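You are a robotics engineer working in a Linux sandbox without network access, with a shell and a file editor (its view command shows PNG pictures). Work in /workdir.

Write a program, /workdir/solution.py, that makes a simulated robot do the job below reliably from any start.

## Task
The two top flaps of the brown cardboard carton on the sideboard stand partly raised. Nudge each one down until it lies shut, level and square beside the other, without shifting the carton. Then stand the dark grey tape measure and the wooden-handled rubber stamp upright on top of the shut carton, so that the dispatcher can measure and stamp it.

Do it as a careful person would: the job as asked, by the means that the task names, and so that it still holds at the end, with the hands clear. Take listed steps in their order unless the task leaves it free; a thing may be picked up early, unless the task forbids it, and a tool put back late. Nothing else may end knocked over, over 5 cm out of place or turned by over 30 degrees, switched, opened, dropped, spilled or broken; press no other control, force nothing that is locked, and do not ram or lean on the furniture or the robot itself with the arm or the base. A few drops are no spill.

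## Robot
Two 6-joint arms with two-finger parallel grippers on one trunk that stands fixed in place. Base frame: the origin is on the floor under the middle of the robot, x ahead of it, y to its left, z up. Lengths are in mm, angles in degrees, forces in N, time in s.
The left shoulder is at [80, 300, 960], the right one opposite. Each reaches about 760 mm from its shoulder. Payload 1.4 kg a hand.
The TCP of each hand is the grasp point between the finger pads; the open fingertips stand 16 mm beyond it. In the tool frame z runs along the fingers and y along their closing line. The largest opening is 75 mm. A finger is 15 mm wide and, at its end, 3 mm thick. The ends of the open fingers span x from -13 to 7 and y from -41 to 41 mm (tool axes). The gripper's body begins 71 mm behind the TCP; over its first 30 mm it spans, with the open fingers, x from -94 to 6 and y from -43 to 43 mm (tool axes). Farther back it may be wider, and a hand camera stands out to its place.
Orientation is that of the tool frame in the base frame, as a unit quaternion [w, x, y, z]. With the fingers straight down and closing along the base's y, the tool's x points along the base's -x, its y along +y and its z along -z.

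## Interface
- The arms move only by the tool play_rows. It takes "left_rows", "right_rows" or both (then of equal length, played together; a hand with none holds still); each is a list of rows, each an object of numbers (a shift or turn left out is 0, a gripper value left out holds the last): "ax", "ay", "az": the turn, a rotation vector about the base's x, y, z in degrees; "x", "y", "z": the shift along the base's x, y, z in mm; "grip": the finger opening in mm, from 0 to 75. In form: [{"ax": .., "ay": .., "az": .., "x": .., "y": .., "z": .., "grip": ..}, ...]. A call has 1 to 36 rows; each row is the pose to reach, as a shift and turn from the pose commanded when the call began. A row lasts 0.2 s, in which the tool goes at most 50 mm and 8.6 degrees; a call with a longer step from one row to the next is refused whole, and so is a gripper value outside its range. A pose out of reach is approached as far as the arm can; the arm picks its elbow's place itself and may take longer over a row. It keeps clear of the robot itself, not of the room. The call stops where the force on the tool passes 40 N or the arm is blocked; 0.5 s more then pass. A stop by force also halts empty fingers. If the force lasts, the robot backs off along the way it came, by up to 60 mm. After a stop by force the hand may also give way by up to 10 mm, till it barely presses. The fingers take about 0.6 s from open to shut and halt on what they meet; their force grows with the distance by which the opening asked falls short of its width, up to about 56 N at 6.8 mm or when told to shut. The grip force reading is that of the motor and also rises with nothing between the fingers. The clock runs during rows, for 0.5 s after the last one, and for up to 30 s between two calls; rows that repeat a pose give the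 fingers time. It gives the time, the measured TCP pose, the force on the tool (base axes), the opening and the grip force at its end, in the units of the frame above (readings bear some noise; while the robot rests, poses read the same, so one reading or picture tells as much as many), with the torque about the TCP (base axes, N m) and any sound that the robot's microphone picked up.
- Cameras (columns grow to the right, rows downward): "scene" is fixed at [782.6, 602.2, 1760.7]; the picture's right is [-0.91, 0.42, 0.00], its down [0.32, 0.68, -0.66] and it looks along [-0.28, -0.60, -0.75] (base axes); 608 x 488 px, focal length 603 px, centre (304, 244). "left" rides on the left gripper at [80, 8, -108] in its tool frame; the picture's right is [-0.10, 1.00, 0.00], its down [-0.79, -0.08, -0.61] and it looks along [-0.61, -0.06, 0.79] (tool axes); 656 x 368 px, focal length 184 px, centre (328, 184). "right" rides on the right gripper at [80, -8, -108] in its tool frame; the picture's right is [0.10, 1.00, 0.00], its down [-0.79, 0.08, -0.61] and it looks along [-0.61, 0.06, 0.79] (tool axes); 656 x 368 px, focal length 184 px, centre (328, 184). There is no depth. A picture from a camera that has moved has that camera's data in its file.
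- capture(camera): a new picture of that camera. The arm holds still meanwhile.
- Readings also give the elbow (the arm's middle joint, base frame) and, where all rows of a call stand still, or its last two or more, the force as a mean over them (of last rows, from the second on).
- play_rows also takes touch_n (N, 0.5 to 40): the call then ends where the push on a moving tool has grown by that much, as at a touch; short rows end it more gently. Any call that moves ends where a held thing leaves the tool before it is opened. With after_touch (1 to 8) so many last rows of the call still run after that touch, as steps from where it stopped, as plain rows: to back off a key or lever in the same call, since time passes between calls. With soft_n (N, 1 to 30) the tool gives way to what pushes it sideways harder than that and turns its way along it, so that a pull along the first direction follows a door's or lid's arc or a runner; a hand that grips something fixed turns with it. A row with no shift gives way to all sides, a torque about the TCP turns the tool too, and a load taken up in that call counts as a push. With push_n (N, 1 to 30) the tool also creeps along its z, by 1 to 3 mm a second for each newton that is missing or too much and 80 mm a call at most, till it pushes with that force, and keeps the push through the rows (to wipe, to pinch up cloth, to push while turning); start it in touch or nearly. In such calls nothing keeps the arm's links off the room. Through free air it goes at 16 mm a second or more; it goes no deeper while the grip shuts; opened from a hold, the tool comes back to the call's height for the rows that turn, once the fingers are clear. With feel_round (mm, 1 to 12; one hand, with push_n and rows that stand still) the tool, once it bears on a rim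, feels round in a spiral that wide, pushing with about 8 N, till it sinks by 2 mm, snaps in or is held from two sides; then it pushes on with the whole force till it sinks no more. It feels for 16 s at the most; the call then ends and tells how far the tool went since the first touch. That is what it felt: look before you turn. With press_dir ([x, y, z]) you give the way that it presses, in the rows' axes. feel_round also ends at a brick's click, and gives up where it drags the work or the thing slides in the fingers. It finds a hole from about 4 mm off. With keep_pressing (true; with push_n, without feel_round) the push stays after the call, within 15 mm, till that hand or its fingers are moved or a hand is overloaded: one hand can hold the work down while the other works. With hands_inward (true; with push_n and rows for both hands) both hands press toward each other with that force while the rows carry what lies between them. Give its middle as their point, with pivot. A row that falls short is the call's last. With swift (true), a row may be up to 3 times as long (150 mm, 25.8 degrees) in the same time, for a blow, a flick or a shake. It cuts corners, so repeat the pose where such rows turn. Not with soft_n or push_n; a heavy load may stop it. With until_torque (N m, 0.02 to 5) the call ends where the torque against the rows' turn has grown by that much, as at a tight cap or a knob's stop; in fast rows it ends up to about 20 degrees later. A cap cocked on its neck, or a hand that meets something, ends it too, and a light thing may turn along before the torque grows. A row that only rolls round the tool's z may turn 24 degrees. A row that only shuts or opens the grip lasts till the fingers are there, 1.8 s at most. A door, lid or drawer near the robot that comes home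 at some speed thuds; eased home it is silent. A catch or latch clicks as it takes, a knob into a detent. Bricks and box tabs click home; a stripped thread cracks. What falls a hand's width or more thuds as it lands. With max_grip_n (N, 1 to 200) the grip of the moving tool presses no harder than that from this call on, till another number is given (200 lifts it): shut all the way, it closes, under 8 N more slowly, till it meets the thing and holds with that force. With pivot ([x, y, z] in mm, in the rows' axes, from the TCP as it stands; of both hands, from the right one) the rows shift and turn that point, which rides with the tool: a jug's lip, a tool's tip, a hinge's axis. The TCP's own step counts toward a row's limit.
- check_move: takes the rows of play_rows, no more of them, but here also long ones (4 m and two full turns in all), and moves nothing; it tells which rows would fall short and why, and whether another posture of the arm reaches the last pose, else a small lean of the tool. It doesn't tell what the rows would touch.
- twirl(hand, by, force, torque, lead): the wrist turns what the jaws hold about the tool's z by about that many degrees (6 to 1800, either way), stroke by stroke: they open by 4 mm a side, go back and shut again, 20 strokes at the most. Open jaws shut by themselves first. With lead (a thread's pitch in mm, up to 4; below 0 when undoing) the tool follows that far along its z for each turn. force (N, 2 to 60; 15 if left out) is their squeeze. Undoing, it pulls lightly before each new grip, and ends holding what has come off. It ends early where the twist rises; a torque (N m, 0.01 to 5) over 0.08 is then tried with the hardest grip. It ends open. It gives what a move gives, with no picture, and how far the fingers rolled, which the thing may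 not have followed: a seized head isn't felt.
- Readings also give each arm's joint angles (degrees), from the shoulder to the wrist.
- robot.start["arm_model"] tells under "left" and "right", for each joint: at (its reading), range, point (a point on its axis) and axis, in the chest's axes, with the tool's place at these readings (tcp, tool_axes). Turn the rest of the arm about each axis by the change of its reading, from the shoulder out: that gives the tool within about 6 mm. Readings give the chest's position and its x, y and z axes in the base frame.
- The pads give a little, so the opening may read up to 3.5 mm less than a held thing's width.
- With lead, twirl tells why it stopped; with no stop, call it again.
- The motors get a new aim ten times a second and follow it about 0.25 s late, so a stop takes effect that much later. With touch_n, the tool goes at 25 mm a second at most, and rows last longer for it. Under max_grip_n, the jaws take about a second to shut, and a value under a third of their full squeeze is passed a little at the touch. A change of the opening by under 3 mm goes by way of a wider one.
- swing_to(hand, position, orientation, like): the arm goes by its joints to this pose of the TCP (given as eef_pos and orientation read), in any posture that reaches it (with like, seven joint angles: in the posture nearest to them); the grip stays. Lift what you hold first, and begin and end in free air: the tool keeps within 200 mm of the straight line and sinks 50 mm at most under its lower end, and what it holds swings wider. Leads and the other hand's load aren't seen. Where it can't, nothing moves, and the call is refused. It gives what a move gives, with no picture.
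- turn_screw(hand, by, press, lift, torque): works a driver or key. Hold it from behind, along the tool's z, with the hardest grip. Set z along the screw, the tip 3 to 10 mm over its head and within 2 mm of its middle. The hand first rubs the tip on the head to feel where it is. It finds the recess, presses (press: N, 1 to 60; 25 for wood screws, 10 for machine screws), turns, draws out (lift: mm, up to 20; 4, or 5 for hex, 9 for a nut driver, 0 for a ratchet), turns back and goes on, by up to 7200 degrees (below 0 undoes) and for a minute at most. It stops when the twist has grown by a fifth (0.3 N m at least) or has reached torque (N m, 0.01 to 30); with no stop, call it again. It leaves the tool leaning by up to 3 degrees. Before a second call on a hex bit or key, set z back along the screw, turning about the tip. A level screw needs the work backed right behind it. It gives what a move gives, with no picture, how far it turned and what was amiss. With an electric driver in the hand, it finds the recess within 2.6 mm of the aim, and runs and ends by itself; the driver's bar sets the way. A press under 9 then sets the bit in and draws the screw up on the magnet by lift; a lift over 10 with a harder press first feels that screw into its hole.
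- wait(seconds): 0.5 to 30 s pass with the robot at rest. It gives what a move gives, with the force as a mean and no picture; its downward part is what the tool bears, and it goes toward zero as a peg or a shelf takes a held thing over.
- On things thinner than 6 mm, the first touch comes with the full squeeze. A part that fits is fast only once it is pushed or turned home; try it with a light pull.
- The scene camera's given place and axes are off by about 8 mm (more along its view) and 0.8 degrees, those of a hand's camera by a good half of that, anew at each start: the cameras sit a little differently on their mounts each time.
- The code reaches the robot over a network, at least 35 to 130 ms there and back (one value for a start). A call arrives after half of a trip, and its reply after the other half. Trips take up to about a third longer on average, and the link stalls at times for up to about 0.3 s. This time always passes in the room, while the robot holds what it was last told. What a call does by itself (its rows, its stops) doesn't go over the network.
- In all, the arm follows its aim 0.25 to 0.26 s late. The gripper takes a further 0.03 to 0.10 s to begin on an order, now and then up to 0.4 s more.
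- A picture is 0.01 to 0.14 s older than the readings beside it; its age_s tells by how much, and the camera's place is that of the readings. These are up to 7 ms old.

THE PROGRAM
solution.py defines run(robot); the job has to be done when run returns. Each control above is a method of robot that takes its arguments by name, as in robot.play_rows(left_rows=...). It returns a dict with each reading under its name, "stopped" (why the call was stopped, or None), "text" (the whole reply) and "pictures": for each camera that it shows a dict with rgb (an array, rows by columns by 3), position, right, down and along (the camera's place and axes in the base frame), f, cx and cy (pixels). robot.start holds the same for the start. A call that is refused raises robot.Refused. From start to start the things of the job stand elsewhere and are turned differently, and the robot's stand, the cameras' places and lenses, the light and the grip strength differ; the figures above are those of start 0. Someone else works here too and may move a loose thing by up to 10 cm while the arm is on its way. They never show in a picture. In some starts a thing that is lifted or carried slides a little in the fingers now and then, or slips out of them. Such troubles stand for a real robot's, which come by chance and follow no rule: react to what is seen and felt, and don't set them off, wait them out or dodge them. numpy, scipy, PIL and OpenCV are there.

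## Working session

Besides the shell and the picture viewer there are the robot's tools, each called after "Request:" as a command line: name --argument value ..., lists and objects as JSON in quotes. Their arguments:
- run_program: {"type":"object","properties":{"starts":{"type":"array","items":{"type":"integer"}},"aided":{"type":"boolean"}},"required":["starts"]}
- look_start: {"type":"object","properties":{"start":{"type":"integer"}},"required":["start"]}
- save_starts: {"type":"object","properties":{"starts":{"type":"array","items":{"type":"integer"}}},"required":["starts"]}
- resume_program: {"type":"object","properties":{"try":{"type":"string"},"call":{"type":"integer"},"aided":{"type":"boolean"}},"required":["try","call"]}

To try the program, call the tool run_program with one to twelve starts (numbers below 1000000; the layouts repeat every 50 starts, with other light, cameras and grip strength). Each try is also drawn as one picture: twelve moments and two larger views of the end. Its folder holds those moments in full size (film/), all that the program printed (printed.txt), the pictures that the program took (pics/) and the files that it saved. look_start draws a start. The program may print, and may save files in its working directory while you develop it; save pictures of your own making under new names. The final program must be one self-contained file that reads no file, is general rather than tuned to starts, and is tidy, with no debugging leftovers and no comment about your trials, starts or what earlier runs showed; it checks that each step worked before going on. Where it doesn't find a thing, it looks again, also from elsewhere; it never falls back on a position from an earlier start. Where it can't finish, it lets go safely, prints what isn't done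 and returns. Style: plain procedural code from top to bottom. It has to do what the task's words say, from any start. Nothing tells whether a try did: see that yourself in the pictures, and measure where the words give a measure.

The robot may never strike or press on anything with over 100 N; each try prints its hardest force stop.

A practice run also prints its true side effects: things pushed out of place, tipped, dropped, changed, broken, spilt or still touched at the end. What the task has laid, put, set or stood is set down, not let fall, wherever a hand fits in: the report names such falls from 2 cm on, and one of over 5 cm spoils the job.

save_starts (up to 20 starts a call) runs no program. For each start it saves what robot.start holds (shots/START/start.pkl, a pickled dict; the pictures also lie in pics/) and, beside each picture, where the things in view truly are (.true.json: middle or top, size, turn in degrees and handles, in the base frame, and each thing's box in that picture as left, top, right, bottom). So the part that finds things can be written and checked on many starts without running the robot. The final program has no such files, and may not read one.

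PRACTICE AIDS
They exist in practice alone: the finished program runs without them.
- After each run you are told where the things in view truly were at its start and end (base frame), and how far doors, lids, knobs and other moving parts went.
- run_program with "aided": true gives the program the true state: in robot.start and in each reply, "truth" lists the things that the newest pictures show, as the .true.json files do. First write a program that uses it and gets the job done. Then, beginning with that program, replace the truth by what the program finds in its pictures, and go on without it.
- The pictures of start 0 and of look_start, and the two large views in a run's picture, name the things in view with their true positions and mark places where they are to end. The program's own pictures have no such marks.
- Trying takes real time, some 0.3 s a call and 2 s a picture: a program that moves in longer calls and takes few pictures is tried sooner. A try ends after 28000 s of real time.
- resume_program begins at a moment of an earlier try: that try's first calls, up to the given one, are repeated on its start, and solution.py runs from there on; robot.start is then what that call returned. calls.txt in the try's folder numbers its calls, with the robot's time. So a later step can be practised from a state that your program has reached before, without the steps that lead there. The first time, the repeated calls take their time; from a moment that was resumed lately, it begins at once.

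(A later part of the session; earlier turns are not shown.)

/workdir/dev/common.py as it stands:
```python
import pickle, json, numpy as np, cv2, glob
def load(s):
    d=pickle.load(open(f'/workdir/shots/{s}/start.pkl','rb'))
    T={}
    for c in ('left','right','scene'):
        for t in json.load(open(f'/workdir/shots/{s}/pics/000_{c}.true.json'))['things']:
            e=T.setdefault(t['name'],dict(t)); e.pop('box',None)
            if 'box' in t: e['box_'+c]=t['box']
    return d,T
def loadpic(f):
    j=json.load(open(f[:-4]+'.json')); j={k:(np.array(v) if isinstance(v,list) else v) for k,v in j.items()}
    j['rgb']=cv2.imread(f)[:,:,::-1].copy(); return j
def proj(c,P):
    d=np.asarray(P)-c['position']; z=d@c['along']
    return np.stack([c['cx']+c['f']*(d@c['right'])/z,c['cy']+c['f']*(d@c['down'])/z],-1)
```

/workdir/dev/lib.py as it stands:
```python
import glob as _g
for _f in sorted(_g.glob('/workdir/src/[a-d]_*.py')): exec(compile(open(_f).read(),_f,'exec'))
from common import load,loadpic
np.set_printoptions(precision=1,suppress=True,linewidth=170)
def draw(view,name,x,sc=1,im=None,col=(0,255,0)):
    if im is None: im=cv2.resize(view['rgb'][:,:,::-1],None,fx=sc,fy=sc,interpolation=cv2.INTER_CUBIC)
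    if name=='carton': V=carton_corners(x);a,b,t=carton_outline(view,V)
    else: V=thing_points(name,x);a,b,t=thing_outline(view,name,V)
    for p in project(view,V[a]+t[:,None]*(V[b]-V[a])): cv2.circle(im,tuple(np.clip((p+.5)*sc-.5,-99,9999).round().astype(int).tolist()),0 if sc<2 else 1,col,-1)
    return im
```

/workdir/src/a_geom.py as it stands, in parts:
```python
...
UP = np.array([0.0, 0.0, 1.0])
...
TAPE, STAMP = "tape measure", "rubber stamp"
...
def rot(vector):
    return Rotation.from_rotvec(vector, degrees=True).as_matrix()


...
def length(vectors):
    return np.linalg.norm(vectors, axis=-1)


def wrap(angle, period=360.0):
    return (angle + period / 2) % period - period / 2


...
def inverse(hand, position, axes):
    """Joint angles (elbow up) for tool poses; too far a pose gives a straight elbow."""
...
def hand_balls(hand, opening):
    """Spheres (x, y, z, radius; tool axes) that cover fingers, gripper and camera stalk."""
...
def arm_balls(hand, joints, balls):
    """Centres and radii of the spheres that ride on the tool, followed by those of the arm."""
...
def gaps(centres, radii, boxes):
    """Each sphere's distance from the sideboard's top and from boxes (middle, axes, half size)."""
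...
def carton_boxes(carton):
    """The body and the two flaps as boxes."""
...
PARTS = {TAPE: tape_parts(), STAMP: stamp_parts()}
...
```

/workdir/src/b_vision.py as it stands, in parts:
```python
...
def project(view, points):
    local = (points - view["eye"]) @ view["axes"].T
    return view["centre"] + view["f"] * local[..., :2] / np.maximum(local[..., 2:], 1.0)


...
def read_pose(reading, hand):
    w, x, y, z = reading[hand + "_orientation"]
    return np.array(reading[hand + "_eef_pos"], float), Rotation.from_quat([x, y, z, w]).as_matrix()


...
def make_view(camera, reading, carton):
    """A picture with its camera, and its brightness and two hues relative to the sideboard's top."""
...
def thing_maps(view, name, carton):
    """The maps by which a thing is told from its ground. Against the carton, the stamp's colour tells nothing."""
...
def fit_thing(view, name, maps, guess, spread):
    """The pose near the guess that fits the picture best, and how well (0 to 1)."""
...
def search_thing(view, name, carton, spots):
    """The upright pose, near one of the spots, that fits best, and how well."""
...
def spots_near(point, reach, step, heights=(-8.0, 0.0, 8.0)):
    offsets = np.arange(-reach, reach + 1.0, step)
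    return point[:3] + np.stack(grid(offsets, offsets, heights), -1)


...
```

```bash
cd /workdir; cat > dev/lg.sh <<'EOF'
#!/bin/bash
# lg.sh dir from to
awk -v a=$2 -v b=$3 '{n=substr($0,2,3)+0} n>=a&&n<=b' /workdir/runs/$1/log.txt | grep -vE "BELIEF|=> True|search_thing [tr]|fit_flaps \[|find_near [lr]|plan_grasp [tr]|park [lr]|hold_of [lr]|grip [lr]|check_carton \{" | sed -E 's/ +/ /g; s/ T \[[^]]*\]//; s/ g [0-9.]+//; s/ cpu.*//; s/^\[ ?([0-9]+) [0-9.]+\]/\1/; s/\{.camera.: //' | cut -c1-170
EOF
chmod +x dev/lg.sh; dev/lg.sh 007_start1 23 46 | grep -v TRUTH; echo; dev/lg.sh 007_start9 20 34 | grep -v TRUTH
```

```text
23 capture 'scene'} pic 6
23 fit_flaps => ([524.2 -19. 920. 44. 0.1 -0. ], [-0. 0. 0.], 0.86)
23 stand_on_carton tape measure
23 approach tape measure
23 plan_grasp => {cost=196.29 hand=right heading=71.42 tilt=54.00 height=53.00 opening=75.00 direct=False}
23 travel right [-22.4 27.2 67.8 85.6 145.2 -96.6]
24 . r 14 -> [ 462.7 -345.9 1029.6] A(h68 t55 r-6) F [-2. 3.7 1. ] o 74.9 
25 capture 'right'} pic 7
25 search_thing => ([ 510.7 -284.1 924.4 106.6 -0.2 0.1], 0.82)
25 find_near => R[-2.4 1.8 0.1]
25 plan_grasp => {cost=192.51 hand=right heading=-57.98 tilt=30.00 height=53.00 opening=75.00 direct=False}
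25 travel right [18.3 20. 68.1 84. 60.9 74.2]
26 . r 26 -> [ 427.1 -224.3 1038.9] A(h-57 t30 r0) F [-0.3 -2.2 -0.1] o 74.9 
27 capture 'right'} pic 8
27 search_thing => ([ 508. -277.3 917.8 106.5 -0.1 -0.1], 0.80)
27 find_near => R[-1.2 -1.1 -0.8]
27 plan_grasp => {cost=198.43 hand=right heading=70.90 tilt=54.00 height=53.00 opening=75.00 direct=False}
27 travel right [-23.1 26.5 68.5 85.8 145.2 -97. ]
28 . r 26 -> [ 461.7 -351.3 1031.6] A(h67 t55 r-6) F [-6.8 4.5 -3.7] o 74.9 
29 capture 'right'} pic 9
29 search_thing => ([ 510.2 -283.5 924.3 106.7 -0.1 -0. ], 0.81)
29 find_near => R[-2.1 1.8 0.1]
29 plan_grasp => {cost=192.23 hand=right heading=-57.90 tilt=30.00 height=53.00 opening=75.00 direct=False}
29 travel right [18.4 19.9 68.3 83.9 60.9 74.2]
30 . r 26 -> [ 427.5 -224.7 1038.2] A(h-58 t30 r0) F [-6. -4.1 -5. ] o 74.9 
31 capture 'right'} pic 10
31 search_thing => ([ 507.7 -276.9 917.8 106.9 -0.1 -0.1], 0.80)
31 find_near => R[-1.1 -1.2 -0.7]
31 settle right [ 486.5 -243. 1000.3] A(h-58 t28 r-1) 4.00
32 . r 7 -> [ 483.5 -245.8 1003.2] A(h-58 t29 r-1) F [-7.4 -2.2 -2. ] o 74.9 
33 . r 2 -> [ 486.9 -243.1 1000.4] A(h-58 t29 r-0) F [-3.2 -2. -1.6] o 74.9 
34 capture 'right'} pic 11
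34 search_thing => ([ 507.2 -277.2 919.9 106.3 0.4 0.1], 0.70)
34 find_near => R[-1.6 -0.9 -0.8]
34 settle right [ 507.2 -277.2 972.9] A(h-57 t28 r0) 2.50
35 . r 5 -> [ 506.5 -277.7 978.7] A(h-56 t29 r1) F [-0.4 0.4 0.7] o 74.9 
36 . r 2 -> [ 507.9 -278.1 974.5] A(h-56 t28 r1) F [-1.6 0.8 1.2] o 74.9 
37 capture 'right'} pic 12
37 search_thing => ([ 507.1 -278.3 920.6 106.9 -0.1 -0.1], 0.66)
37 find_near => R[-1.2 -0.7 -0.8]
37 approach => {cost=192.23 hand=right heading=-57.90 tilt=30.00 height=53.00 opening=75.00 direct=False skew=R[-1.2 -0.7 -0.8]}
38 . r 2 -> [ 508.4 -277.1 969.5] A(h-57 t28 r0) F [-4.3 -1.3 0.2] o 32.2 
38 grip => 32.20
38 hold_of => ([23.6 -1.7 42.8], A(h-180 t29 r-15))
38 turn_in_place {cost=192.23 hand=right heading=-57.90 tilt=30.00 height=53.00 opening=75.00 direct=False skew=R[-1.2 -0.7 -0.8]} tape measure ([23.6 -1.7 42.8], A(h-180
38 raise_hand right 25.00
39 . r 3 -> [ 503.2 -277.5 984. ] A(h-60 t27 r-3) F [-9.8 -2.4 -6.7] o 32.2 
39 set_down right tape measure ([23.6 -1.7 42.8], A(h-180 t29 r-15)) [ 507.1 -278.3 920.6] A(h20 t29 r-0) R[-1.2 -0.7 -0.8]
39 settle right [ 506.2 -276.7 991.5] A(h23 t29 r3) 5.00
40 . r 13 -> [ 499.5 -276.4 976.9] A(h24 t26 r5) F [-5.7 1.9 -6.5] o 32.2 
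41 . r 3 -> [ 506.5 -277.5 993.9] A(h24 t28 r3) F [-3.1 1.1 -4.1] o 32.2 
42 . r 6 -> [ 508.8 -278.2 972. ] A(h23 t28 r3) F [-0.7 0.5 -0.7] o 31.8 
42 lower_to_rest right 939.50 1
43 . r 2 -> [ 509.9 -277.1 971.6] A(h23 t29 r2) F [ 5.6 -1. 5.1] o 31.8 
43 let_go right tape measure ([23.6 -1.7 42.8], A(h-180 t29 r-15)) R[-1.2 -0.7 -0.8]
44 . r 5 -> [ 509.9 -277.2 971.6] A(h23 t29 r2) F [ 1.4 -0.7 -0.5] o 61.9 
44 grip => 61.90
45 . r 6 -> [ 475. -292.3 1000.3] A(h23 t29 r3) F [5.7 0.7 1.4] o 61.9 
46 . r 4 -> [ 440.2 -309.2 1033. ] A(h23 t29 r2) F [ 3.9 -0.2 2.4] o 61.9 
46 let_go => None

20 capture 'scene'} pic 6
20 fit_flaps => ([532.4 8.3 920. 24.2 -0.6 -2.2], [-0. 0. 0.], 0.85)
20 stand_on_carton tape measure
20 approach tape measure
20 plan_grasp => {cost=38.80 hand=right heading=-37.55 tilt=33.00 height=45.00 opening=58.00 direct=True}
20 travel right [25.9 8.2 85.9 69.7 60.9 59.2]
21 . r 8 -> [ 394.7 -190.6 1033.9] A(h-36 t33 r1) F [1.9 2.3 3.6] o 75.0 
22 capture 'right'} pic 7
22 search_thing => ([ 497.4 -228.2 922.8 145.1 0.6 0.1], 0.82)
22 find_near => R[-0.3 -0.2 0.5]
22 plan_grasp => {cost=35.14 hand=right heading=-34.89 tilt=33.00 height=45.00 opening=58.00 direct=True}
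22 travel right [25.2 6.4 86.8 68.9 61.8 55.5]
23 . r 2 -> [ 394. -193. 1034.] A(h-35 t33 r-1) F [5.4 4.8 4.1] o 75.0 
24 capture 'right'} pic 8
24 search_thing => ([ 496.6 -225.8 923.9 148.5 0.2 0. ], 0.79)
24 find_near => R[ 0.5 -0.1 1. ]
24 plan_grasp => {cost=39.12 hand=right heading=-31.47 tilt=33.00 height=45.00 opening=58.00 direct=True}
24 travel right [24.4 8.8 84. 67.2 63.2 51.1]
25 . r 2 -> [ 406.8 -190.9 1037. ] A(h-32 t33 r-1) F [-5.2 -1.8 -4.4] o 75.0 
26 capture 'right'} pic 9
26 search_thing => ([ 496.7 -225.6 923.1 148. 0. 0. ], 0.78)
26 find_near => R[ 0.6 -0.1 1. ]
26 plan_grasp => {cost=40.03 hand=right heading=-32.03 tilt=33.00 height=45.00 opening=58.00 direct=True}
27 . r 2 -> [ 407.7 -190.4 1036.8] A(h-32 t33 r-0) F [-3.5 -1. -1.1] o 58.3 
27 grip => 58.30
27 settle right [ 462.7 -204.4 1001.6] A(h-34 t33 r-1) 4.00
28 . r 6 -> [ 458. -206. 1004.8] A(h-34 t33 r-2) F [-6.9 -2.6 -2.9] o 58.3 
29 . r 2 -> [ 464.4 -204.9 1002.9] A(h-33 t34 r-0) F [-3.2 -1.5 -0.2] o 58.3 
30 capture 'right'} pic 10
30 search_thing => ([ 494. -229.5 921.8 137.4 0.6 0. ], 0.83)
30 find_near => R[ 0.6 -0.2 -0.7]
30 settle right [ 494. -229.5 966.8] A(h-32 t33 r-1) 2.50
31 . r 5 -> [ 493.4 -228.2 972.3] A(h-32 t33 r-1) F [-2.7 -0.2 0.4] o 58.3 
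32 . r 2 -> [ 494.7 -229.4 967.4] A(h-32 t34 r-1) F [0.5 1.2 1.7] o 58.3 
33 capture 'right'} pic 11
33 search_thing => ([ 496. -228.8 920.5 141.4 -0.2 -0.1], 0.74)
33 find_near => R[ 0.6 -0.5 0.5]
33 approach => {cost=40.03 hand=right heading=-32.03 tilt=33.00 height=45.00 opening=58.00 direct=True skew=R[ 0.6 -0.5 0.5]}
34 . r 2 -> [ 495.4 -229.8 967. ] A(h-32 t34 r-1) F [0.1 0.5 2.7] o 31.9 
34 grip => 31.90
34 hold_of => ([25.8 0.8 38.7], A(h180 t34 r-8))
34 carry_to_carton {cost=40.03 hand=right heading=-32.03 tilt=33.00 height=45.00 opening=58.00 direct=True skew=R[ 0.6 -0.5 0.5]} tape measure ([25.8 0.8 38.7], A(h180 t3
34 raise_hand right 35.00
```

View /workdir/runs/007_start1/film.png

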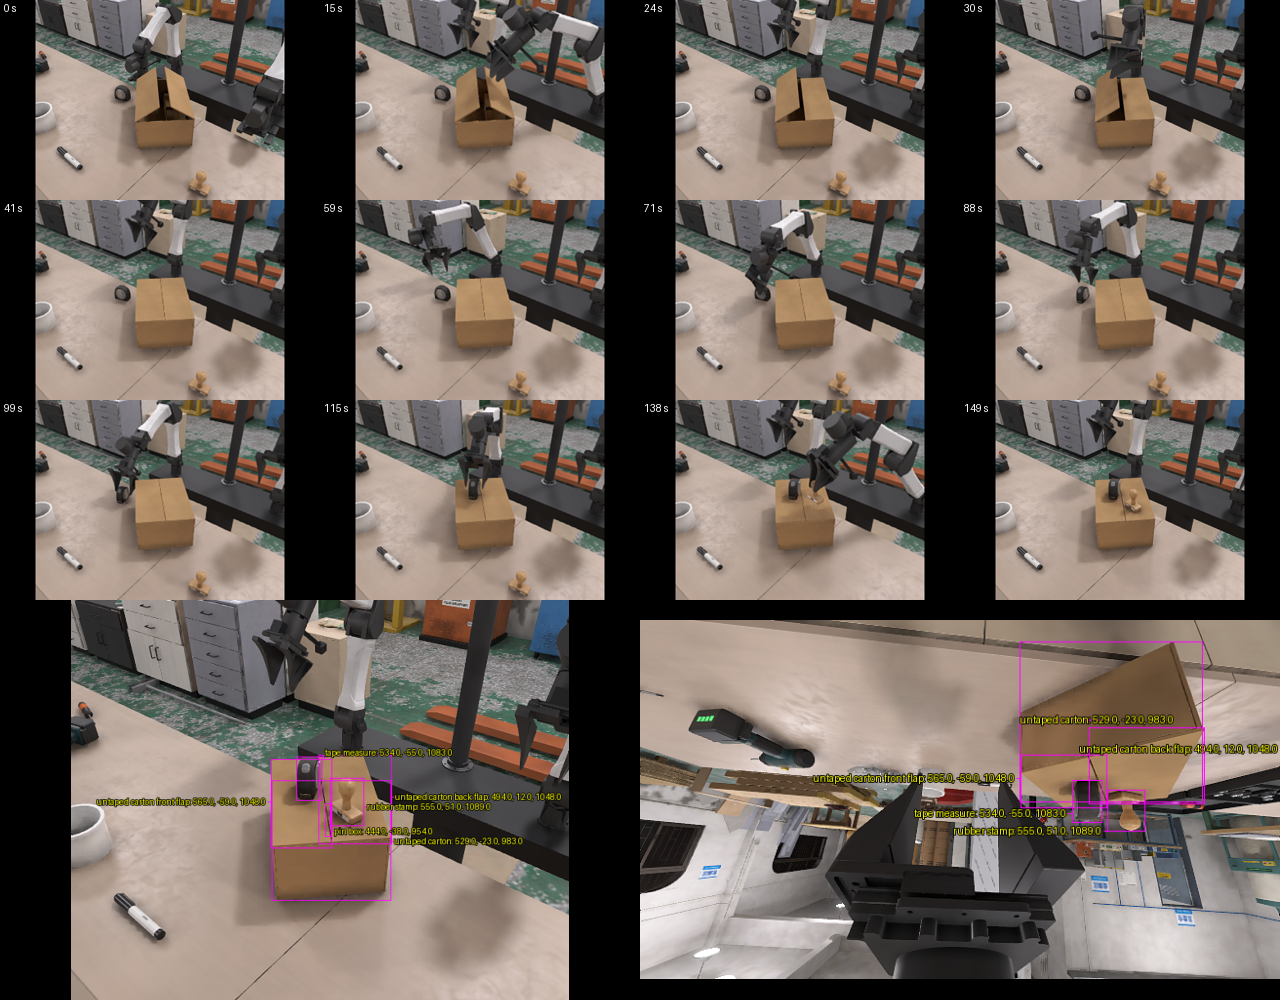

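```bash
cd /workdir/dev; cat > t5.py <<'EOF'
from lib import *
import pickle,glob,sys
for d in sorted(glob.glob('/workdir/runs/%s_*'%sys.argv[1])):
    for f in sorted(glob.glob(d+'/cap*.pkl')):
        c=pickle.load(open(f,'rb'));h=c['camera']
        if h=='scene':continue
        t=c['truth']['untaped carton'];x=np.r_[t['centre'][:2],920,t['yaw'],0,0]
        p,R=read_pose(c['reading'],h)
        ce,r=arm_balls(h,inverse(h,p,R),hand_balls(h,c['reading'][h+'_opening']))
        g=gaps(ce,r,carton_boxes(x));g0=gaps(ce,r,[]);g=np.where(g<g0,g,999)
        if g.min()<22: print(f[14:],g.argmin(),g.min().round(),x[:4],p)
print(hand_balls('right',75)[16:])
EOF
python3 t5.py 007; cd ..; ls runs/007_start1/film runs/007_start1/pics | head -60 | tr '\n' ' '
```

```text
007_start0/cap007.pkl 3 16.0 [ 595.   89.  920. -101.] [ 477.9 -121.9 1034.1]
007_start0/cap008.pkl 20 11.0 [ 595.   89.  920. -101.] [ 487.4 -170.4 1010.9]
007_start1/cap008.pkl 2 21.0 [525. -24. 920.  43.] [ 427.1 -224.3 1038.9]
007_start1/cap010.pkl 2 21.0 [525. -24. 920.  43.] [ 427.5 -224.7 1038.2]
007_start1/cap011.pkl 3 1.0 [529. -23. 920.  45.] [ 486.9 -243.1 1000.4]
007_start11/cap007.pkl 3 21.0 [ 516.   80.  920. -159.] [ 479.1 -132.5 1030.5]
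007_start12/cap007.pkl 20 17.0 [546. 101. 920.  -8.] [ 513.4  -88.9 1033.5]
007_start12/cap008.pkl 20 16.0 [546. 101. 920.  -8.] [ 562.3 -104.4 1010.2]
007_start12/cap009.pkl 17 16.0 [546. 101. 920.  -8.] [ 597.9 -131.5  983.7]
007_start3/cap008.pkl 3 20.0 [476. -26. 920. 118.] [ 644.4 -176.5 1004.7]
007_start3/cap009.pkl 3 15.0 [476. -26. 920. 118.] [ 677.4 -151.7  973.1]
007_start4/cap017.pkl 8 21.0 [694.  42. 920.  89.] [583.  211.3 993.8]
007_start7/cap013.pkl 0 22.0 [694.  40. 920. 104.] [ 588.6 -171.1 1015. ]
007_start7/cap014.pkl 2 7.0 [697.  41. 920. 105.] [ 637.3 -183.3  989. ]
007_start8/cap014.pkl 12 19.0 [516.  47. 920. 163.] [516.9 220.1 979.6]
007_start9/cap009.pkl 1 15.0 [ 531.    6.  920. -156.] [ 406.8 -190.9 1037. ]
007_start9/cap010.pkl 3 7.0 [ 533.    6.  920. -156.] [ 464.4 -204.9 1002.9]
[[ -44.    0. -118.   36.]
 [ -44.    0. -166.   42.]
 [  20.   -2. -125.   13.]
 [  50.   -5. -117.   13.]
 [  80.   -8. -108.   16.]]
runs/007_start1/film: 00_0s.png 01_15s.png 02_24s.png 03_30s.png 04_41s.png 05_59s.png 06_71s.png 07_88s.png 08_99s.png 09_115s.png 10_138s.png 11_149s.png  runs/007_start1/pics: 000_left.json 000_left.png 000_right.json 000_right.png 000_scene.json 000_scene.png 003_left.json 003_left.png 007_right.json 007_right.png 010_scene.json 010_scene.png 017_scene.json 017_scene.png 020_scene.json 020_scene.png 029_scene.json 029_scene.png 031_right.json 031_right.png 034_right.json 034_right.png 037_right.json 037_right.png 040_right.json 040_right.png 043_right.json 043_right.png 047_right.json 047_right.png 060_right.json 060_right.png 062_right.json 062_right.png 067_right.json 067_right.png 071_right.json 071_right.png 077_right.json 077_right.png 086_right.json 086_right.png 090_left.json 090_left.png 093_left.json 
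```

```bash
cd /workdir; dev/lg.sh 007_start2 50 66 | grep -vE "TRUTH|capture|find_near"; echo; dev/lg.sh 007_start11 38 49 | grep -vE "TRUTH|capture|find_near"; echo;  dev/lg.sh 007_start7 46 65 | grep -vE "TRUTH|capture|find_near"
```

```text
50 . r 4 -> [ 625.2 -377.3 1039.8] A(h35 t62 r-1) F [ 7.7 -2.2 1.5] o 62.0 
50 let_go => None
51 search_thing => ([ 721.1 -311.5 925.5 19.9 -0.5 -0.1], 0.69)
51 approach tape measure
51 plan_grasp => {cost=3.41 hand=right heading=19.87 tilt=60.00 height=45.00 opening=75.00 direct=True}
51 travel right [ -9.7 33.2 66.2 24.1 115.3 -15.8]
52 . r 5 -> [ 644.5 -339.7 1045.4] A(h20 t61 r-0) F [-7. 1.2 -1.6] o 62.0 
53 search_thing => ([ 717.7 -322.2 923.2 33.3 -0.6 0.2], 0.80)
53 plan_grasp => {cost=10.27 hand=right heading=33.34 tilt=63.00 height=53.00 opening=75.00 direct=True}
53 travel right [-15.8 41.5 53.7 32.7 132.3 -27.7]
54 . r 5 -> [ 649.2 -364.9 1039. ] A(h33 t63 r-0) F [-11.7 5. -4.2] o 62.0 
55 search_thing => ([ 685.6 -333.4 931.2 35.5 0. 0.1], 0.71)
55 plan_grasp => {cost=3.24 hand=right heading=35.53 tilt=57.00 height=45.00 opening=75.00 direct=True}
55 travel right [-17.5 41.8 46.3 49.1 132.1 -35.9]
56 . r 2 -> [ 619.8 -377.7 1047.5] A(h35 t57 r-0) F [-9.9 4.7 -5.3] o 62.0 
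57 search_thing => ([ 689.1 -335.6 930.4 27.9 -0.9 -0.1], 0.84)
57 plan_grasp => {cost=2.58 hand=right heading=27.86 tilt=54.00 height=45.00 opening=75.00 direct=True}
58 . r 2 -> [ 619.8 -377.7 1047.6] A(h35 t57 r-0) F [-3.8 0.5 -1. ] o 75.0 
58 grip => 75.00
58 settle right [ 653.8 -354.3 1008.9] A(h28 t56 r-3) 4.00
59 . r 5 -> [ 652.6 -355.5 1018.5] A(h28 t57 r-4) F [ 0.4 -0.4 2. ] o 75.0 
60 . r 2 -> [ 654.2 -354.5 1007.9] A(h28 t57 r-4) F [-2.3 -0.2 0.6] o 75.0 
61 search_thing => ([ 687.3 -328.5 929.5 37.7 0.7 -0.1], 0.75)
61 settle right [ 687.3 -328.5 974.5] A(h29 t56 r-3) 2.50
62 . r 5 -> [ 685. -329.4 978.4] A(h29 t56 r-3) F [-12.2 2. -3.2] o 75.0 
63 . r 2 -> [ 687.7 -329.4 975.2] A(h29 t56 r-3) F [-10. 0.4 -2. ] o 75.0 
64 search_thing => ([ 708. -313.4 934.2 50. 0.5 -0.1], 0.74)
65 . r 9 -> [ 619.7 -365.4 1033.8] A(h28 t54 r1) F [ 6. -1.5 0.5] o 75.0 
65 approach => None
65 travel left [ 0. -12. 80. 75. 90. 0.]
65 travel right [ -0. -12. 80. 75. 90. 0.]
66 . r 9 -> [ 341.7 -300.8 1146.9] A(h0 t37 r-0) F [-1.2 -1.5 -2. ] o 75.0 
66 find_anew tape measure

38 search_thing => ([ 555.7 -153.8 932.9 43.1 -0.5 -0.1], 0.81)
38 approach tape measure
38 plan_grasp => {cost=3.30 hand=right heading=43.12 tilt=54.00 height=45.00 opening=75.00 direct=True}
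38 travel right [ 2.8 7.1 94.9 31.6 121.6 -26.5]
39 . r 3 -> [ 498.6 -209.4 1041.9] A(h44 t53 r1) F [ 4.1 -0.7 1.7] o 61.9 
40 search_thing => ([ 551.9 -147.1 932.5 51.6 1.1 -0.1], 0.83)
40 plan_grasp => {cost=3.60 hand=right heading=51.64 tilt=54.00 height=45.00 opening=75.00 direct=True}
41 . r 2 -> [ 498.5 -209.3 1041.8] A(h44 t53 r1) F [ 3.4 -0.5 0.1] o 74.9 
41 grip => 74.90
41 settle right [ 527.1 -178.5 1011. ] A(h51 t56 r-4) 4.00
42 . r 5 -> [ 524.4 -181.9 1012.2] A(h50 t56 r-4) F [ 0. -0.6 0.6] o 74.9 
43 . r 2 -> [ 525.7 -179. 1009.7] A(h51 t56 r-4) F [1. 1. 1.] o 74.9 
44 search_thing => ([ 556. -150.4 931.8 43.6 -0.5 -0.1], 0.73)
44 settle right [ 556. -150.4 976.8] A(h50 t57 r-4) 2.50
45 . r 5 -> [ 552.4 -151.6 978.3] A(h51 t56 r-4) F [-5.6 -2. -1.3] o 74.9 
46 . r 2 -> [ 555.5 -151.2 976. ] A(h51 t56 r-4) F [-4.9 -1.6 0. ] o 74.9 
47 search_thing => ([ 566.4 -131. 938.4 37. 0.2 0.1], 0.68)
48 . r 9 -> [ 506.4 -212.3 1034.8] A(h52 t53 r1) F [ 2.7 0.5 -1. ] o 74.9 
48 approach => None
48 travel left [ 0. -12. 80. 75. 90. 0.]
48 travel right [ -0. -12. 80. 75. 90. 0.]
49 . r 10 -> [ 341.9 -298.8 1143.8] A(h0 t36 r-0) F [-0.2 0.5 -1.9] o 74.9 
49 find_anew tape measure

46 search_thing => ([ 673.2 -196.8 929.2 -2. 0.3 0.1], 0.72)
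46 approach tape measure
46 plan_grasp => {cost=23.65 hand=right heading=-2.04 tilt=66.00 height=53.00 opening=75.00 direct=True}
46 travel right [15.5 17. 94.1 4. 74. 7.3]
47 . r 5 -> [ 590. -192.9 1044.4] A(h-2 t66 r0) F [-1.7 -0.1 1.4] o 62.0 
48 search_thing => ([ 632.4 -188.3 933. 157.1 0.2 0. ], 0.70)
48 plan_grasp => {cost=25.38 hand=right heading=-20.96 tilt=69.00 height=53.00 opening=75.00 direct=True}
48 travel right [27.4 17.4 93. 9.6 45.8 21.9]
49 . r 5 -> [ 557.9 -162.4 1046.3] A(h-21 t69 r-0) F [-4.3 -3.1 -2.1] o 62.0 
50 search_thing => ([ 625.8 -185.8 932.3 153.2 0.5 0. ], 0.70)
50 plan_grasp => {cost=26.00 hand=right heading=-24.59 tilt=69.00 height=53.00 opening=75.00 direct=True}
51 . r 2 -> [ 557.8 -163.3 1046.4] A(h-21 t69 r-0) F [-0.2 0.8 0.2] o 75.0 
51 grip => 75.00
51 settle right [ 589.5 -169.2 1014.8] A(h-24 t70 r0) 4.00
52 . r 5 -> [ 586.1 -166.7 1014.7] A(h-24 t70 r-0) F [-4.8 -1.8 -1.2] o 75.0 
53 . r 2 -> [ 588.6 -171.1 1015. ] A(h-24 t70 r-0) F [-6.5 -2.1 -1.7] o 75.0 
54 search_thing => ([ 633.8 -185.5 930.7 -10.7 0.5 -0.1], 0.68)
54 settle right [ 633.8 -185.5 983.7] A(h-24 t70 r0) 2.50
55 . r 5 -> [ 629.1 -184. 989.5] A(h-25 t70 r0) F [-8.2 -2.6 0.1] o 74.8 
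56 . r 2 -> [ 635.1 -183.8 989.9] A(h-24 t71 r1) F [-11.5 -2.6 -0.8] o 74.8 
57 . r 2 -> [ 636.6 -183.6 989.7] A(h-24 t71 r1) F [-1.6 1.4 3.5] o 74.8 
58 . r 2 -> [ 636.9 -183.4 989.2] A(h-23 t71 r2) F [-2.3 0.8 2.9] o 74.8 
59 . r 2 -> [ 637.3 -183.3 989. ] A(h-23 t71 r2) F [-0.6 1.2 4.4] o 74.8 
60 search_thing => ([ 630.9 -185.4 931.2 -14.9 0.7 -0.3], 0.67)
61 . r 2 -> [ 633.8 -184.8 985. ] A(h-24 t70 r1) F [1.2 1.8 1.2] o 74.8 
62 . r 2 -> [ 628.7 -188. 977.6] A(h-25 t69 r-1) F [2.9 1.3 0.8] o 75.0 
63 . r 2 -> [ 626.3 -189.1 974.8] A(h-25 t68 r-2) F [-6.7 -2.2 -1.4] o 75.0 
64 . r 2 -> [ 628.2 -187.8 979.9] A(h-25 t69 r-2) F [-4.2 -1.3 -1.3] o 75.0 
64 approach => {cost=26.00 hand=right heading=-24.59 tilt=69.00 height=53.00 opening=75.00 direct=True skew=R[ 0.6 0.9 -0.3]}
65 . r 2 -> [ 628.4 -187.8 981. ] A(h-25 t69 r-2) F [-1.1 -0.4 0.9] o 32.2 
65 grip => 32.20
65 hold_of => ([45.5 4.7 20. ], A(h-177 t68 r-169))
65 carry_to_carton {cost=26.00 hand=right heading=-24.59 tilt=69.00 height=53.00 opening=75.00 direct=True skew=R[ 0.6 0.9 -0.3]} tape measure ([45.5 4.7 20. ], A(h-177 t
65 raise_hand right 35.00
```

```bash
cd /workdir/dev; cat > t6.py <<'EOF'
from lib import *
import pickle,glob,sys,time
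# fits of things in hand pictures against the truth
tiles=[];E={TAPE:[],STAMP:[]};rng=np.random.default_rng(0);t0=time.time()
for f in sorted(sum((glob.glob('/workdir/runs/%s_*/cap*.pkl'%a) for a in sys.argv[1].split(',')),[])):
    c=pickle.load(open(f,'rb'));h=c['camera']
    if h=='scene' or c['rig'].get('carton') is None or c['rig']['carton'][4:].max()>10:continue
    p,R=read_pose(c['reading'],h)
    if c['reading'][h+'_opening']<40: continue
    for n in PARTS:
        t=c['truth'][n];x=np.r_[t['centre'][:2],t['centre'][2]-(33 if n==TAPE else 39)]
        if length(p-x)>170 or (length(p-x)>100 and (x-p)@R[:,2]<0.8*length(p-x)):continue
        v=make_view(h,c['reading'],c['rig']['carton'])
        y,m=search_thing(v,n,c['rig']['carton'],spots_near(x+rng.normal(0,4,3),40,4))
        e=np.r_[(y[:3]-x)@rot(UP*np.degrees(np.arctan2(R[1,2],R[0,2]))),wrap(y[3]-t['yaw'],180)]
        E[n].append(np.r_[e,m])
        bad=max(abs(e[0])/14,abs(e[3])/(7 if n==TAPE else 200),(0.5/m))
        im=draw(v,n,y,3);u=(project(v,x+35*UP)*3).astype(int);im=np.pad(im,((300,300),(300,300),(0,0)))[u[1]+150:u[1]+450,u[0]+150:u[0]+450].copy()
        cv2.putText(im,f[14:-4].replace('start','').replace('cap','')+' %.2f'%m,(2,12),0,.45,(0,255,255),1);cv2.putText(im,str(e.round()),(2,28),0,.45,(0,255,255),1)
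        tiles.append((bad,im))
for n in E:
    a=np.array(E[n]);print(n,len(a),'mean',a.mean(0),'sd',a.std(0),'max',abs(a).max(0),'min match %.2f'%a[:,4].min())
tiles.sort(key=lambda t:-t[0]);print([round(float(t[0]),1) for t in tiles[:24]],time.time()-t0)
cv2.imwrite('g.png',np.vstack([np.hstack([t[1] for t in tiles[i:i+4]]) for i in (0,4,8)]))
EOF
python3 t6.py 007
```

```text
tape measure 79 mean [-0.8  0.3  5.3 -0.6  0.8] sd [13.2  5.2  6.5  6.6  0.1] max [49.5 16.3 22.5 21.2  1. ] min match 0.43
rubber stamp 45 mean [ 6.2 -1.2  0.5  2.9  0.7] sd [ 5.7  2.7  9.  11.6  0.1] max [17.8  7.1 15.1 75.8  0.9] min match 0.37
[3.5, 3.2, 2.9, 2.7, 2.5, 2.1, 1.9, 1.5, 1.5, 1.5, 1.4, 1.4, 1.4, 1.3, 1.3, 1.3, 1.3, 1.2, 1.2, 1.2, 1.2, 1.2, 1.1, 1.1] 34.04008460044861
```

View /workdir/dev/g.png

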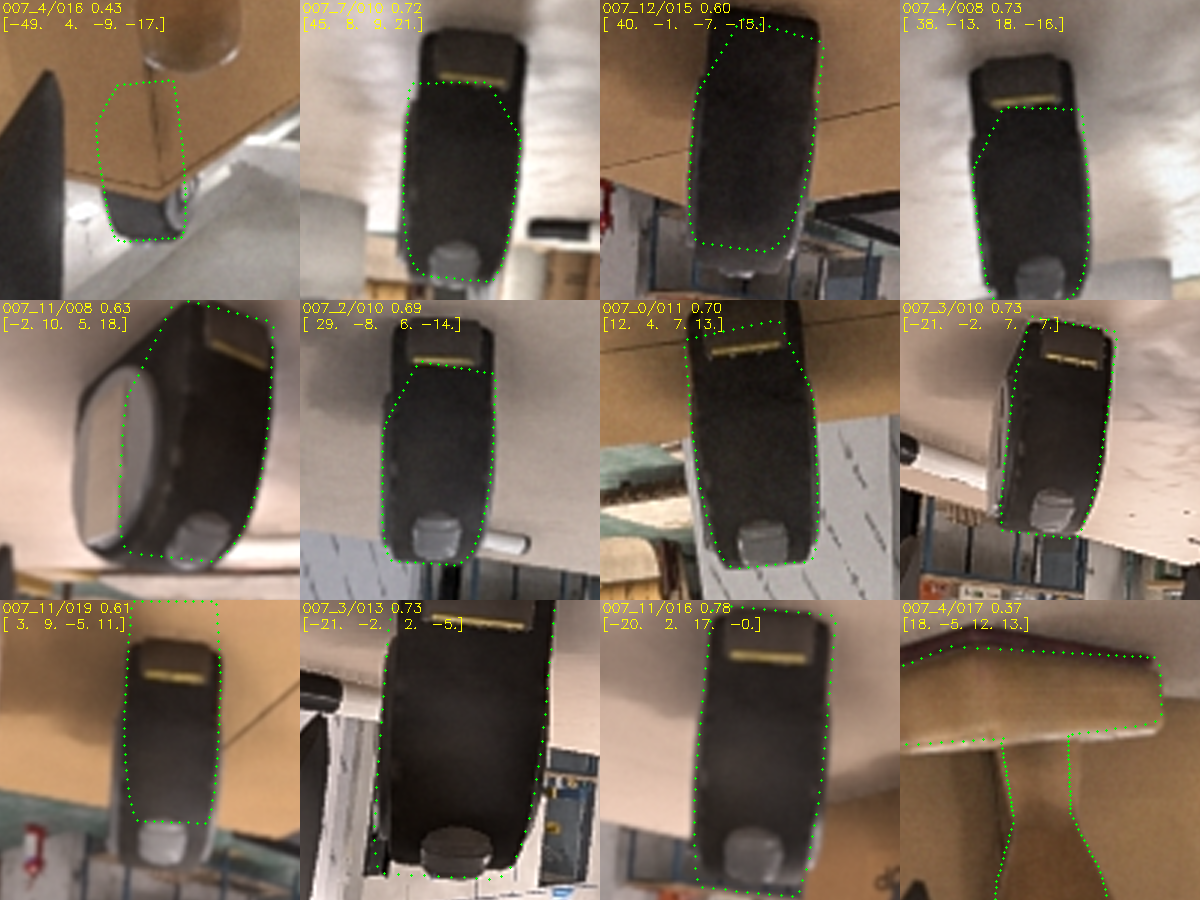

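```bash
cd /workdir/dev; cat > t7.py <<'EOF'
from lib import *
import pickle,glob,sys,time
tiles=[]
n=TAPE
items=[]
for f in sorted(glob.glob('/workdir/runs/00[67]_*/cap*.pkl')):
    c=pickle.load(open(f,'rb'));h=c['camera']
    if h=='scene':continue
    items.append((f[14:],h,c['reading'],c['truth'][n]))
for s in range(40):
    d,T=load(s);items.append((str(s),'right',d,T[n]))
for f,h,r,t in items:
    x=np.array(t['centre']);pc=r['pictures'][h];e=np.array(pc['position'])
    w=(e-x)@rot(UP*t['yaw']);az=np.degrees(np.arctan2(w[1],w[0]));dep=(x-e)@np.array(pc['along'])
    if dep<60 or dep>260 or r[h+'_opening']<40:continue
    v=make_view(h,r,None);u=project(v,x)
    if not(30<u[0]<626 and 35<u[1]<200):continue
    k=dep/184*2.9
    im=cv2.warpAffine(v['rgb'][:,:,::-1],np.array([[-k,0,150+k*u[0]],[0,-k,150+k*u[1]]]),(300,300),flags=cv2.INTER_CUBIC)
    im=(255*(im/255.)**0.6).astype(np.uint8)
    cv2.putText(im,'%s az%.0f el%.0f'%(f,az,np.degrees(np.arcsin(w[2]/length(w)))),(2,12),0,.42,(0,0,255),1)
    tiles.append((az,dep,im))
sel=[min(tiles,key=lambda t:abs(wrap(t[0]-a))+0.12*t[1])[2] for a in range(0,360,30)]
cv2.imwrite('g.png',np.vstack([np.hstack(sel[i:i+4]) for i in (0,4,8)]))
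EOF
python3 t7.py; python3 -c "
from common import *
d,T=load(0);print(T['tape measure'],T['rubber stamp'])"
```

```text
{'name': 'tape measure', 'centre': [502.0, -208.0, 953.0], 'size': [72.0, 32.0, 67.0], 'yaw': 104.0, 'tilt': 1, 'foot_top_z': [920.0, 987.0], 'box_left': [33, 234, 105, 277], 'box_right': [431, 264, 461, 294], 'box_scene': [245, 174, 278, 217]} {'name': 'rubber stamp', 'centre': [528.0, 357.0, 959.0], 'size': [62.0, 32.0, 78.0], 'yaw': 177.0, 'tilt': 0, 'foot_top_z': [920.0, 998.0], 'handles': [[528.0, 357.0, 981.0]], 'box_left': [361, 228, 381, 258], 'box_right': [635, 284, 656, 299], 'box_scene': [372, 436, 421, 483]}
```

View /workdir/dev/g.png

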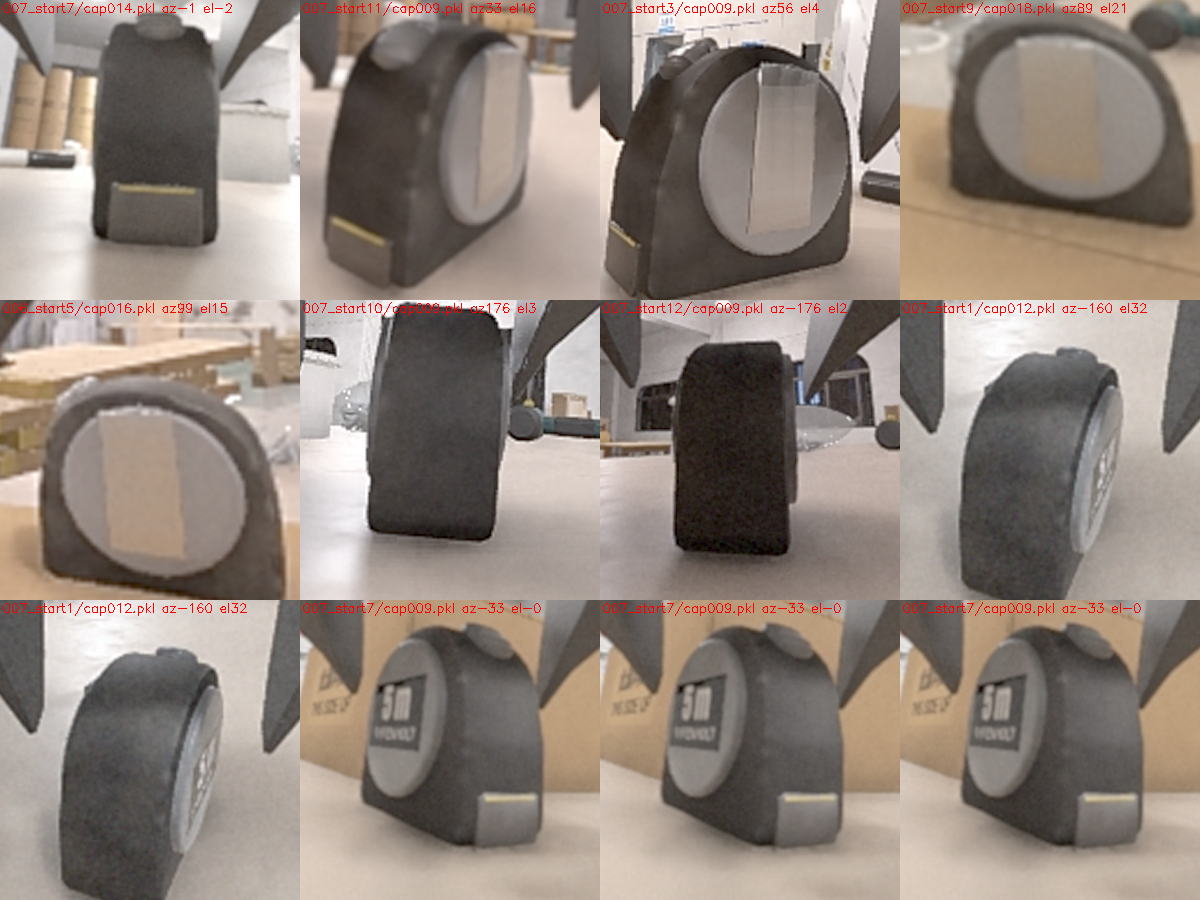

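```bash
cd /workdir/dev; cat > data.py <<'EOF'
import lib
from lib import *
import pickle,glob
def views(pat,n):
    out=[]
    for f in sorted(glob.glob('/workdir/runs/%s_*/cap*.pkl'%pat)):
        c=pickle.load(open(f,'rb'));h=c['camera']
        if h=='scene' or c['rig'].get('carton') is None or c['rig']['carton'][4:].max()>10:continue
        p,R=read_pose(c['reading'],h)
        if c['reading'][h+'_opening']<40: continue
        t=c['truth'][n];x=np.r_[t['centre'][:2],t['centre'][2]-(33 if n==TAPE else 39),t['yaw'],0,0]
        w=(x[:3]-p)@R
        if length(w)>170 or abs(w[1])>35:continue
        v=make_view(h,c['reading'],c['rig']['carton'])
        out.append((f[14:-4].replace('start','').replace('cap',''),v,c['rig']['carton'],x,R))
    return out
EOF
cat > t8.py <<'EOF'
from data import *
import sys
n=TAPE if sys.argv[1]=='t' else STAMP
D=views('00[67]',n);M=[thing_maps(v,n,c) for _,v,c,_,_ in D]
def tape(L,z0,H,W,r,Rd,zc,Wd):
    pts=[]
    for inset,y in ((0,W-r),(r,W)):
        o=[(L-r,inset),(L-inset,r)]+[((L-inset)*np.cos(a),z0+(H-inset-z0)*np.sin(a)) for a in np.radians(np.arange(0,90,16.4))]
        pts+=[(a*x,b*y,z) for x,z in o for a in(1,-1) for b in(1,-1)]
    pts+=[(Rd*np.cos(a),y,zc+Rd*np.sin(a)) for a in np.arange(12)*np.pi/6 for y in(Wd,-Wd)]
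    return [np.array(pts)]
def stamp(L,W,z0,z1,r0,r1,z2,r2,z3,r3,r4,H):
    def turned(profile): return np.array([(r*np.cos(a),r*np.sin(a),z) for r,z in profile for a in np.arange(14)*np.pi/7])
    block=[(a*x,b*y,z) for a in(1,-1) for b in(1,-1) for x,y,z in((L-1.5,W-1.5,z0),(L,W-1.5,5),(L-1.5,W,5),(L,W-1.5,z1-2),(L-1.5,W,z1-2),(L-2,W-2,z1))]
    return [np.array(block),turned([(r1,z2),(r2,54),(15.5,z3),(r3,69),(r4,74.5),(2,H)]),turned([(r0,z1),(r1-.2,z2+1)])]
fn,P=(tape,[34,30,65,13.3,1.5,25,34,15.]) if n==TAPE else (stamp,[31,16,3,18.5,8.5,7.6,39,14,62,14,9.5,77.5])
P=np.array(P,float);X=[x for *_,x,_ in D]
def ev(P,upd=False):
    lib.PARTS[n]=fn(*P);ms=[]
    for i,((f,v,c,x,R),m) in enumerate(zip(D,M)):
        y,q=fit_thing(v,n,m,X[i],[8,8,8,3,.3,.3]);ms.append(q)
        if upd: X[i]=np.r_[y[:3],x[3:]]
    return np.mean(ms)
ev(P,1);ev(P,1)
for step in(1.5,.8,.5):
    best=ev(P)
    for k in range(len(P)):
        for s in(step,-step):
            Q=P.copy();Q[k]+=s;e=ev(Q)
            if e>best+3e-4: best,P=e,Q;break
    ev(P,1)
    E=np.array([(y[:3]-x[:3])@rot(UP*np.degrees(np.arctan2(R[1,2],R[0,2]))) for y,(_,_,_,x,R) in zip(X,D)])
    print('%.3f'%best,P,E.mean(0),E.std(0),flush=True)
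EOF
(python3 t8.py t > t8t.txt &  python3 t8.py s > t8s.txt; wait); cat t8t.txt t8s.txt
```

```text
0.711 [34.  31.5 63.5 14.8  3.  26.5 34.  16.5] [-8.   0.   7.8] [7.6 4.3 5.8]
0.734 [34.  31.5 64.3 14.   3.  26.5 34.8 16.5] [-7.9  0.1  7.8] [8.  4.3 6.4]
0.740 [34.5 31.5 63.8 14.5  3.5 26.5 34.3 16.5] [-7.8  0.   7.9] [8.  4.3 6.5]
0.714 [31.  14.5  4.5 17.   7.   7.6 40.5 14.  63.5 14.   8.  76. ] [ 2.4 -1.1  0.2] [5.3 2.7 9.4]
0.726 [30.2 14.5  3.7 17.8  7.8  7.6 40.5 14.  63.5 14.   8.  76.8] [ 2.4 -1.   0.2] [5.5 2.7 9.6]
0.728 [30.2 14.5  3.2 17.8  7.8  7.6 40.5 14.  63.5 14.   8.  76.8] [ 2.9 -1.1  0.2] [5.7 2.7 9.6]
```

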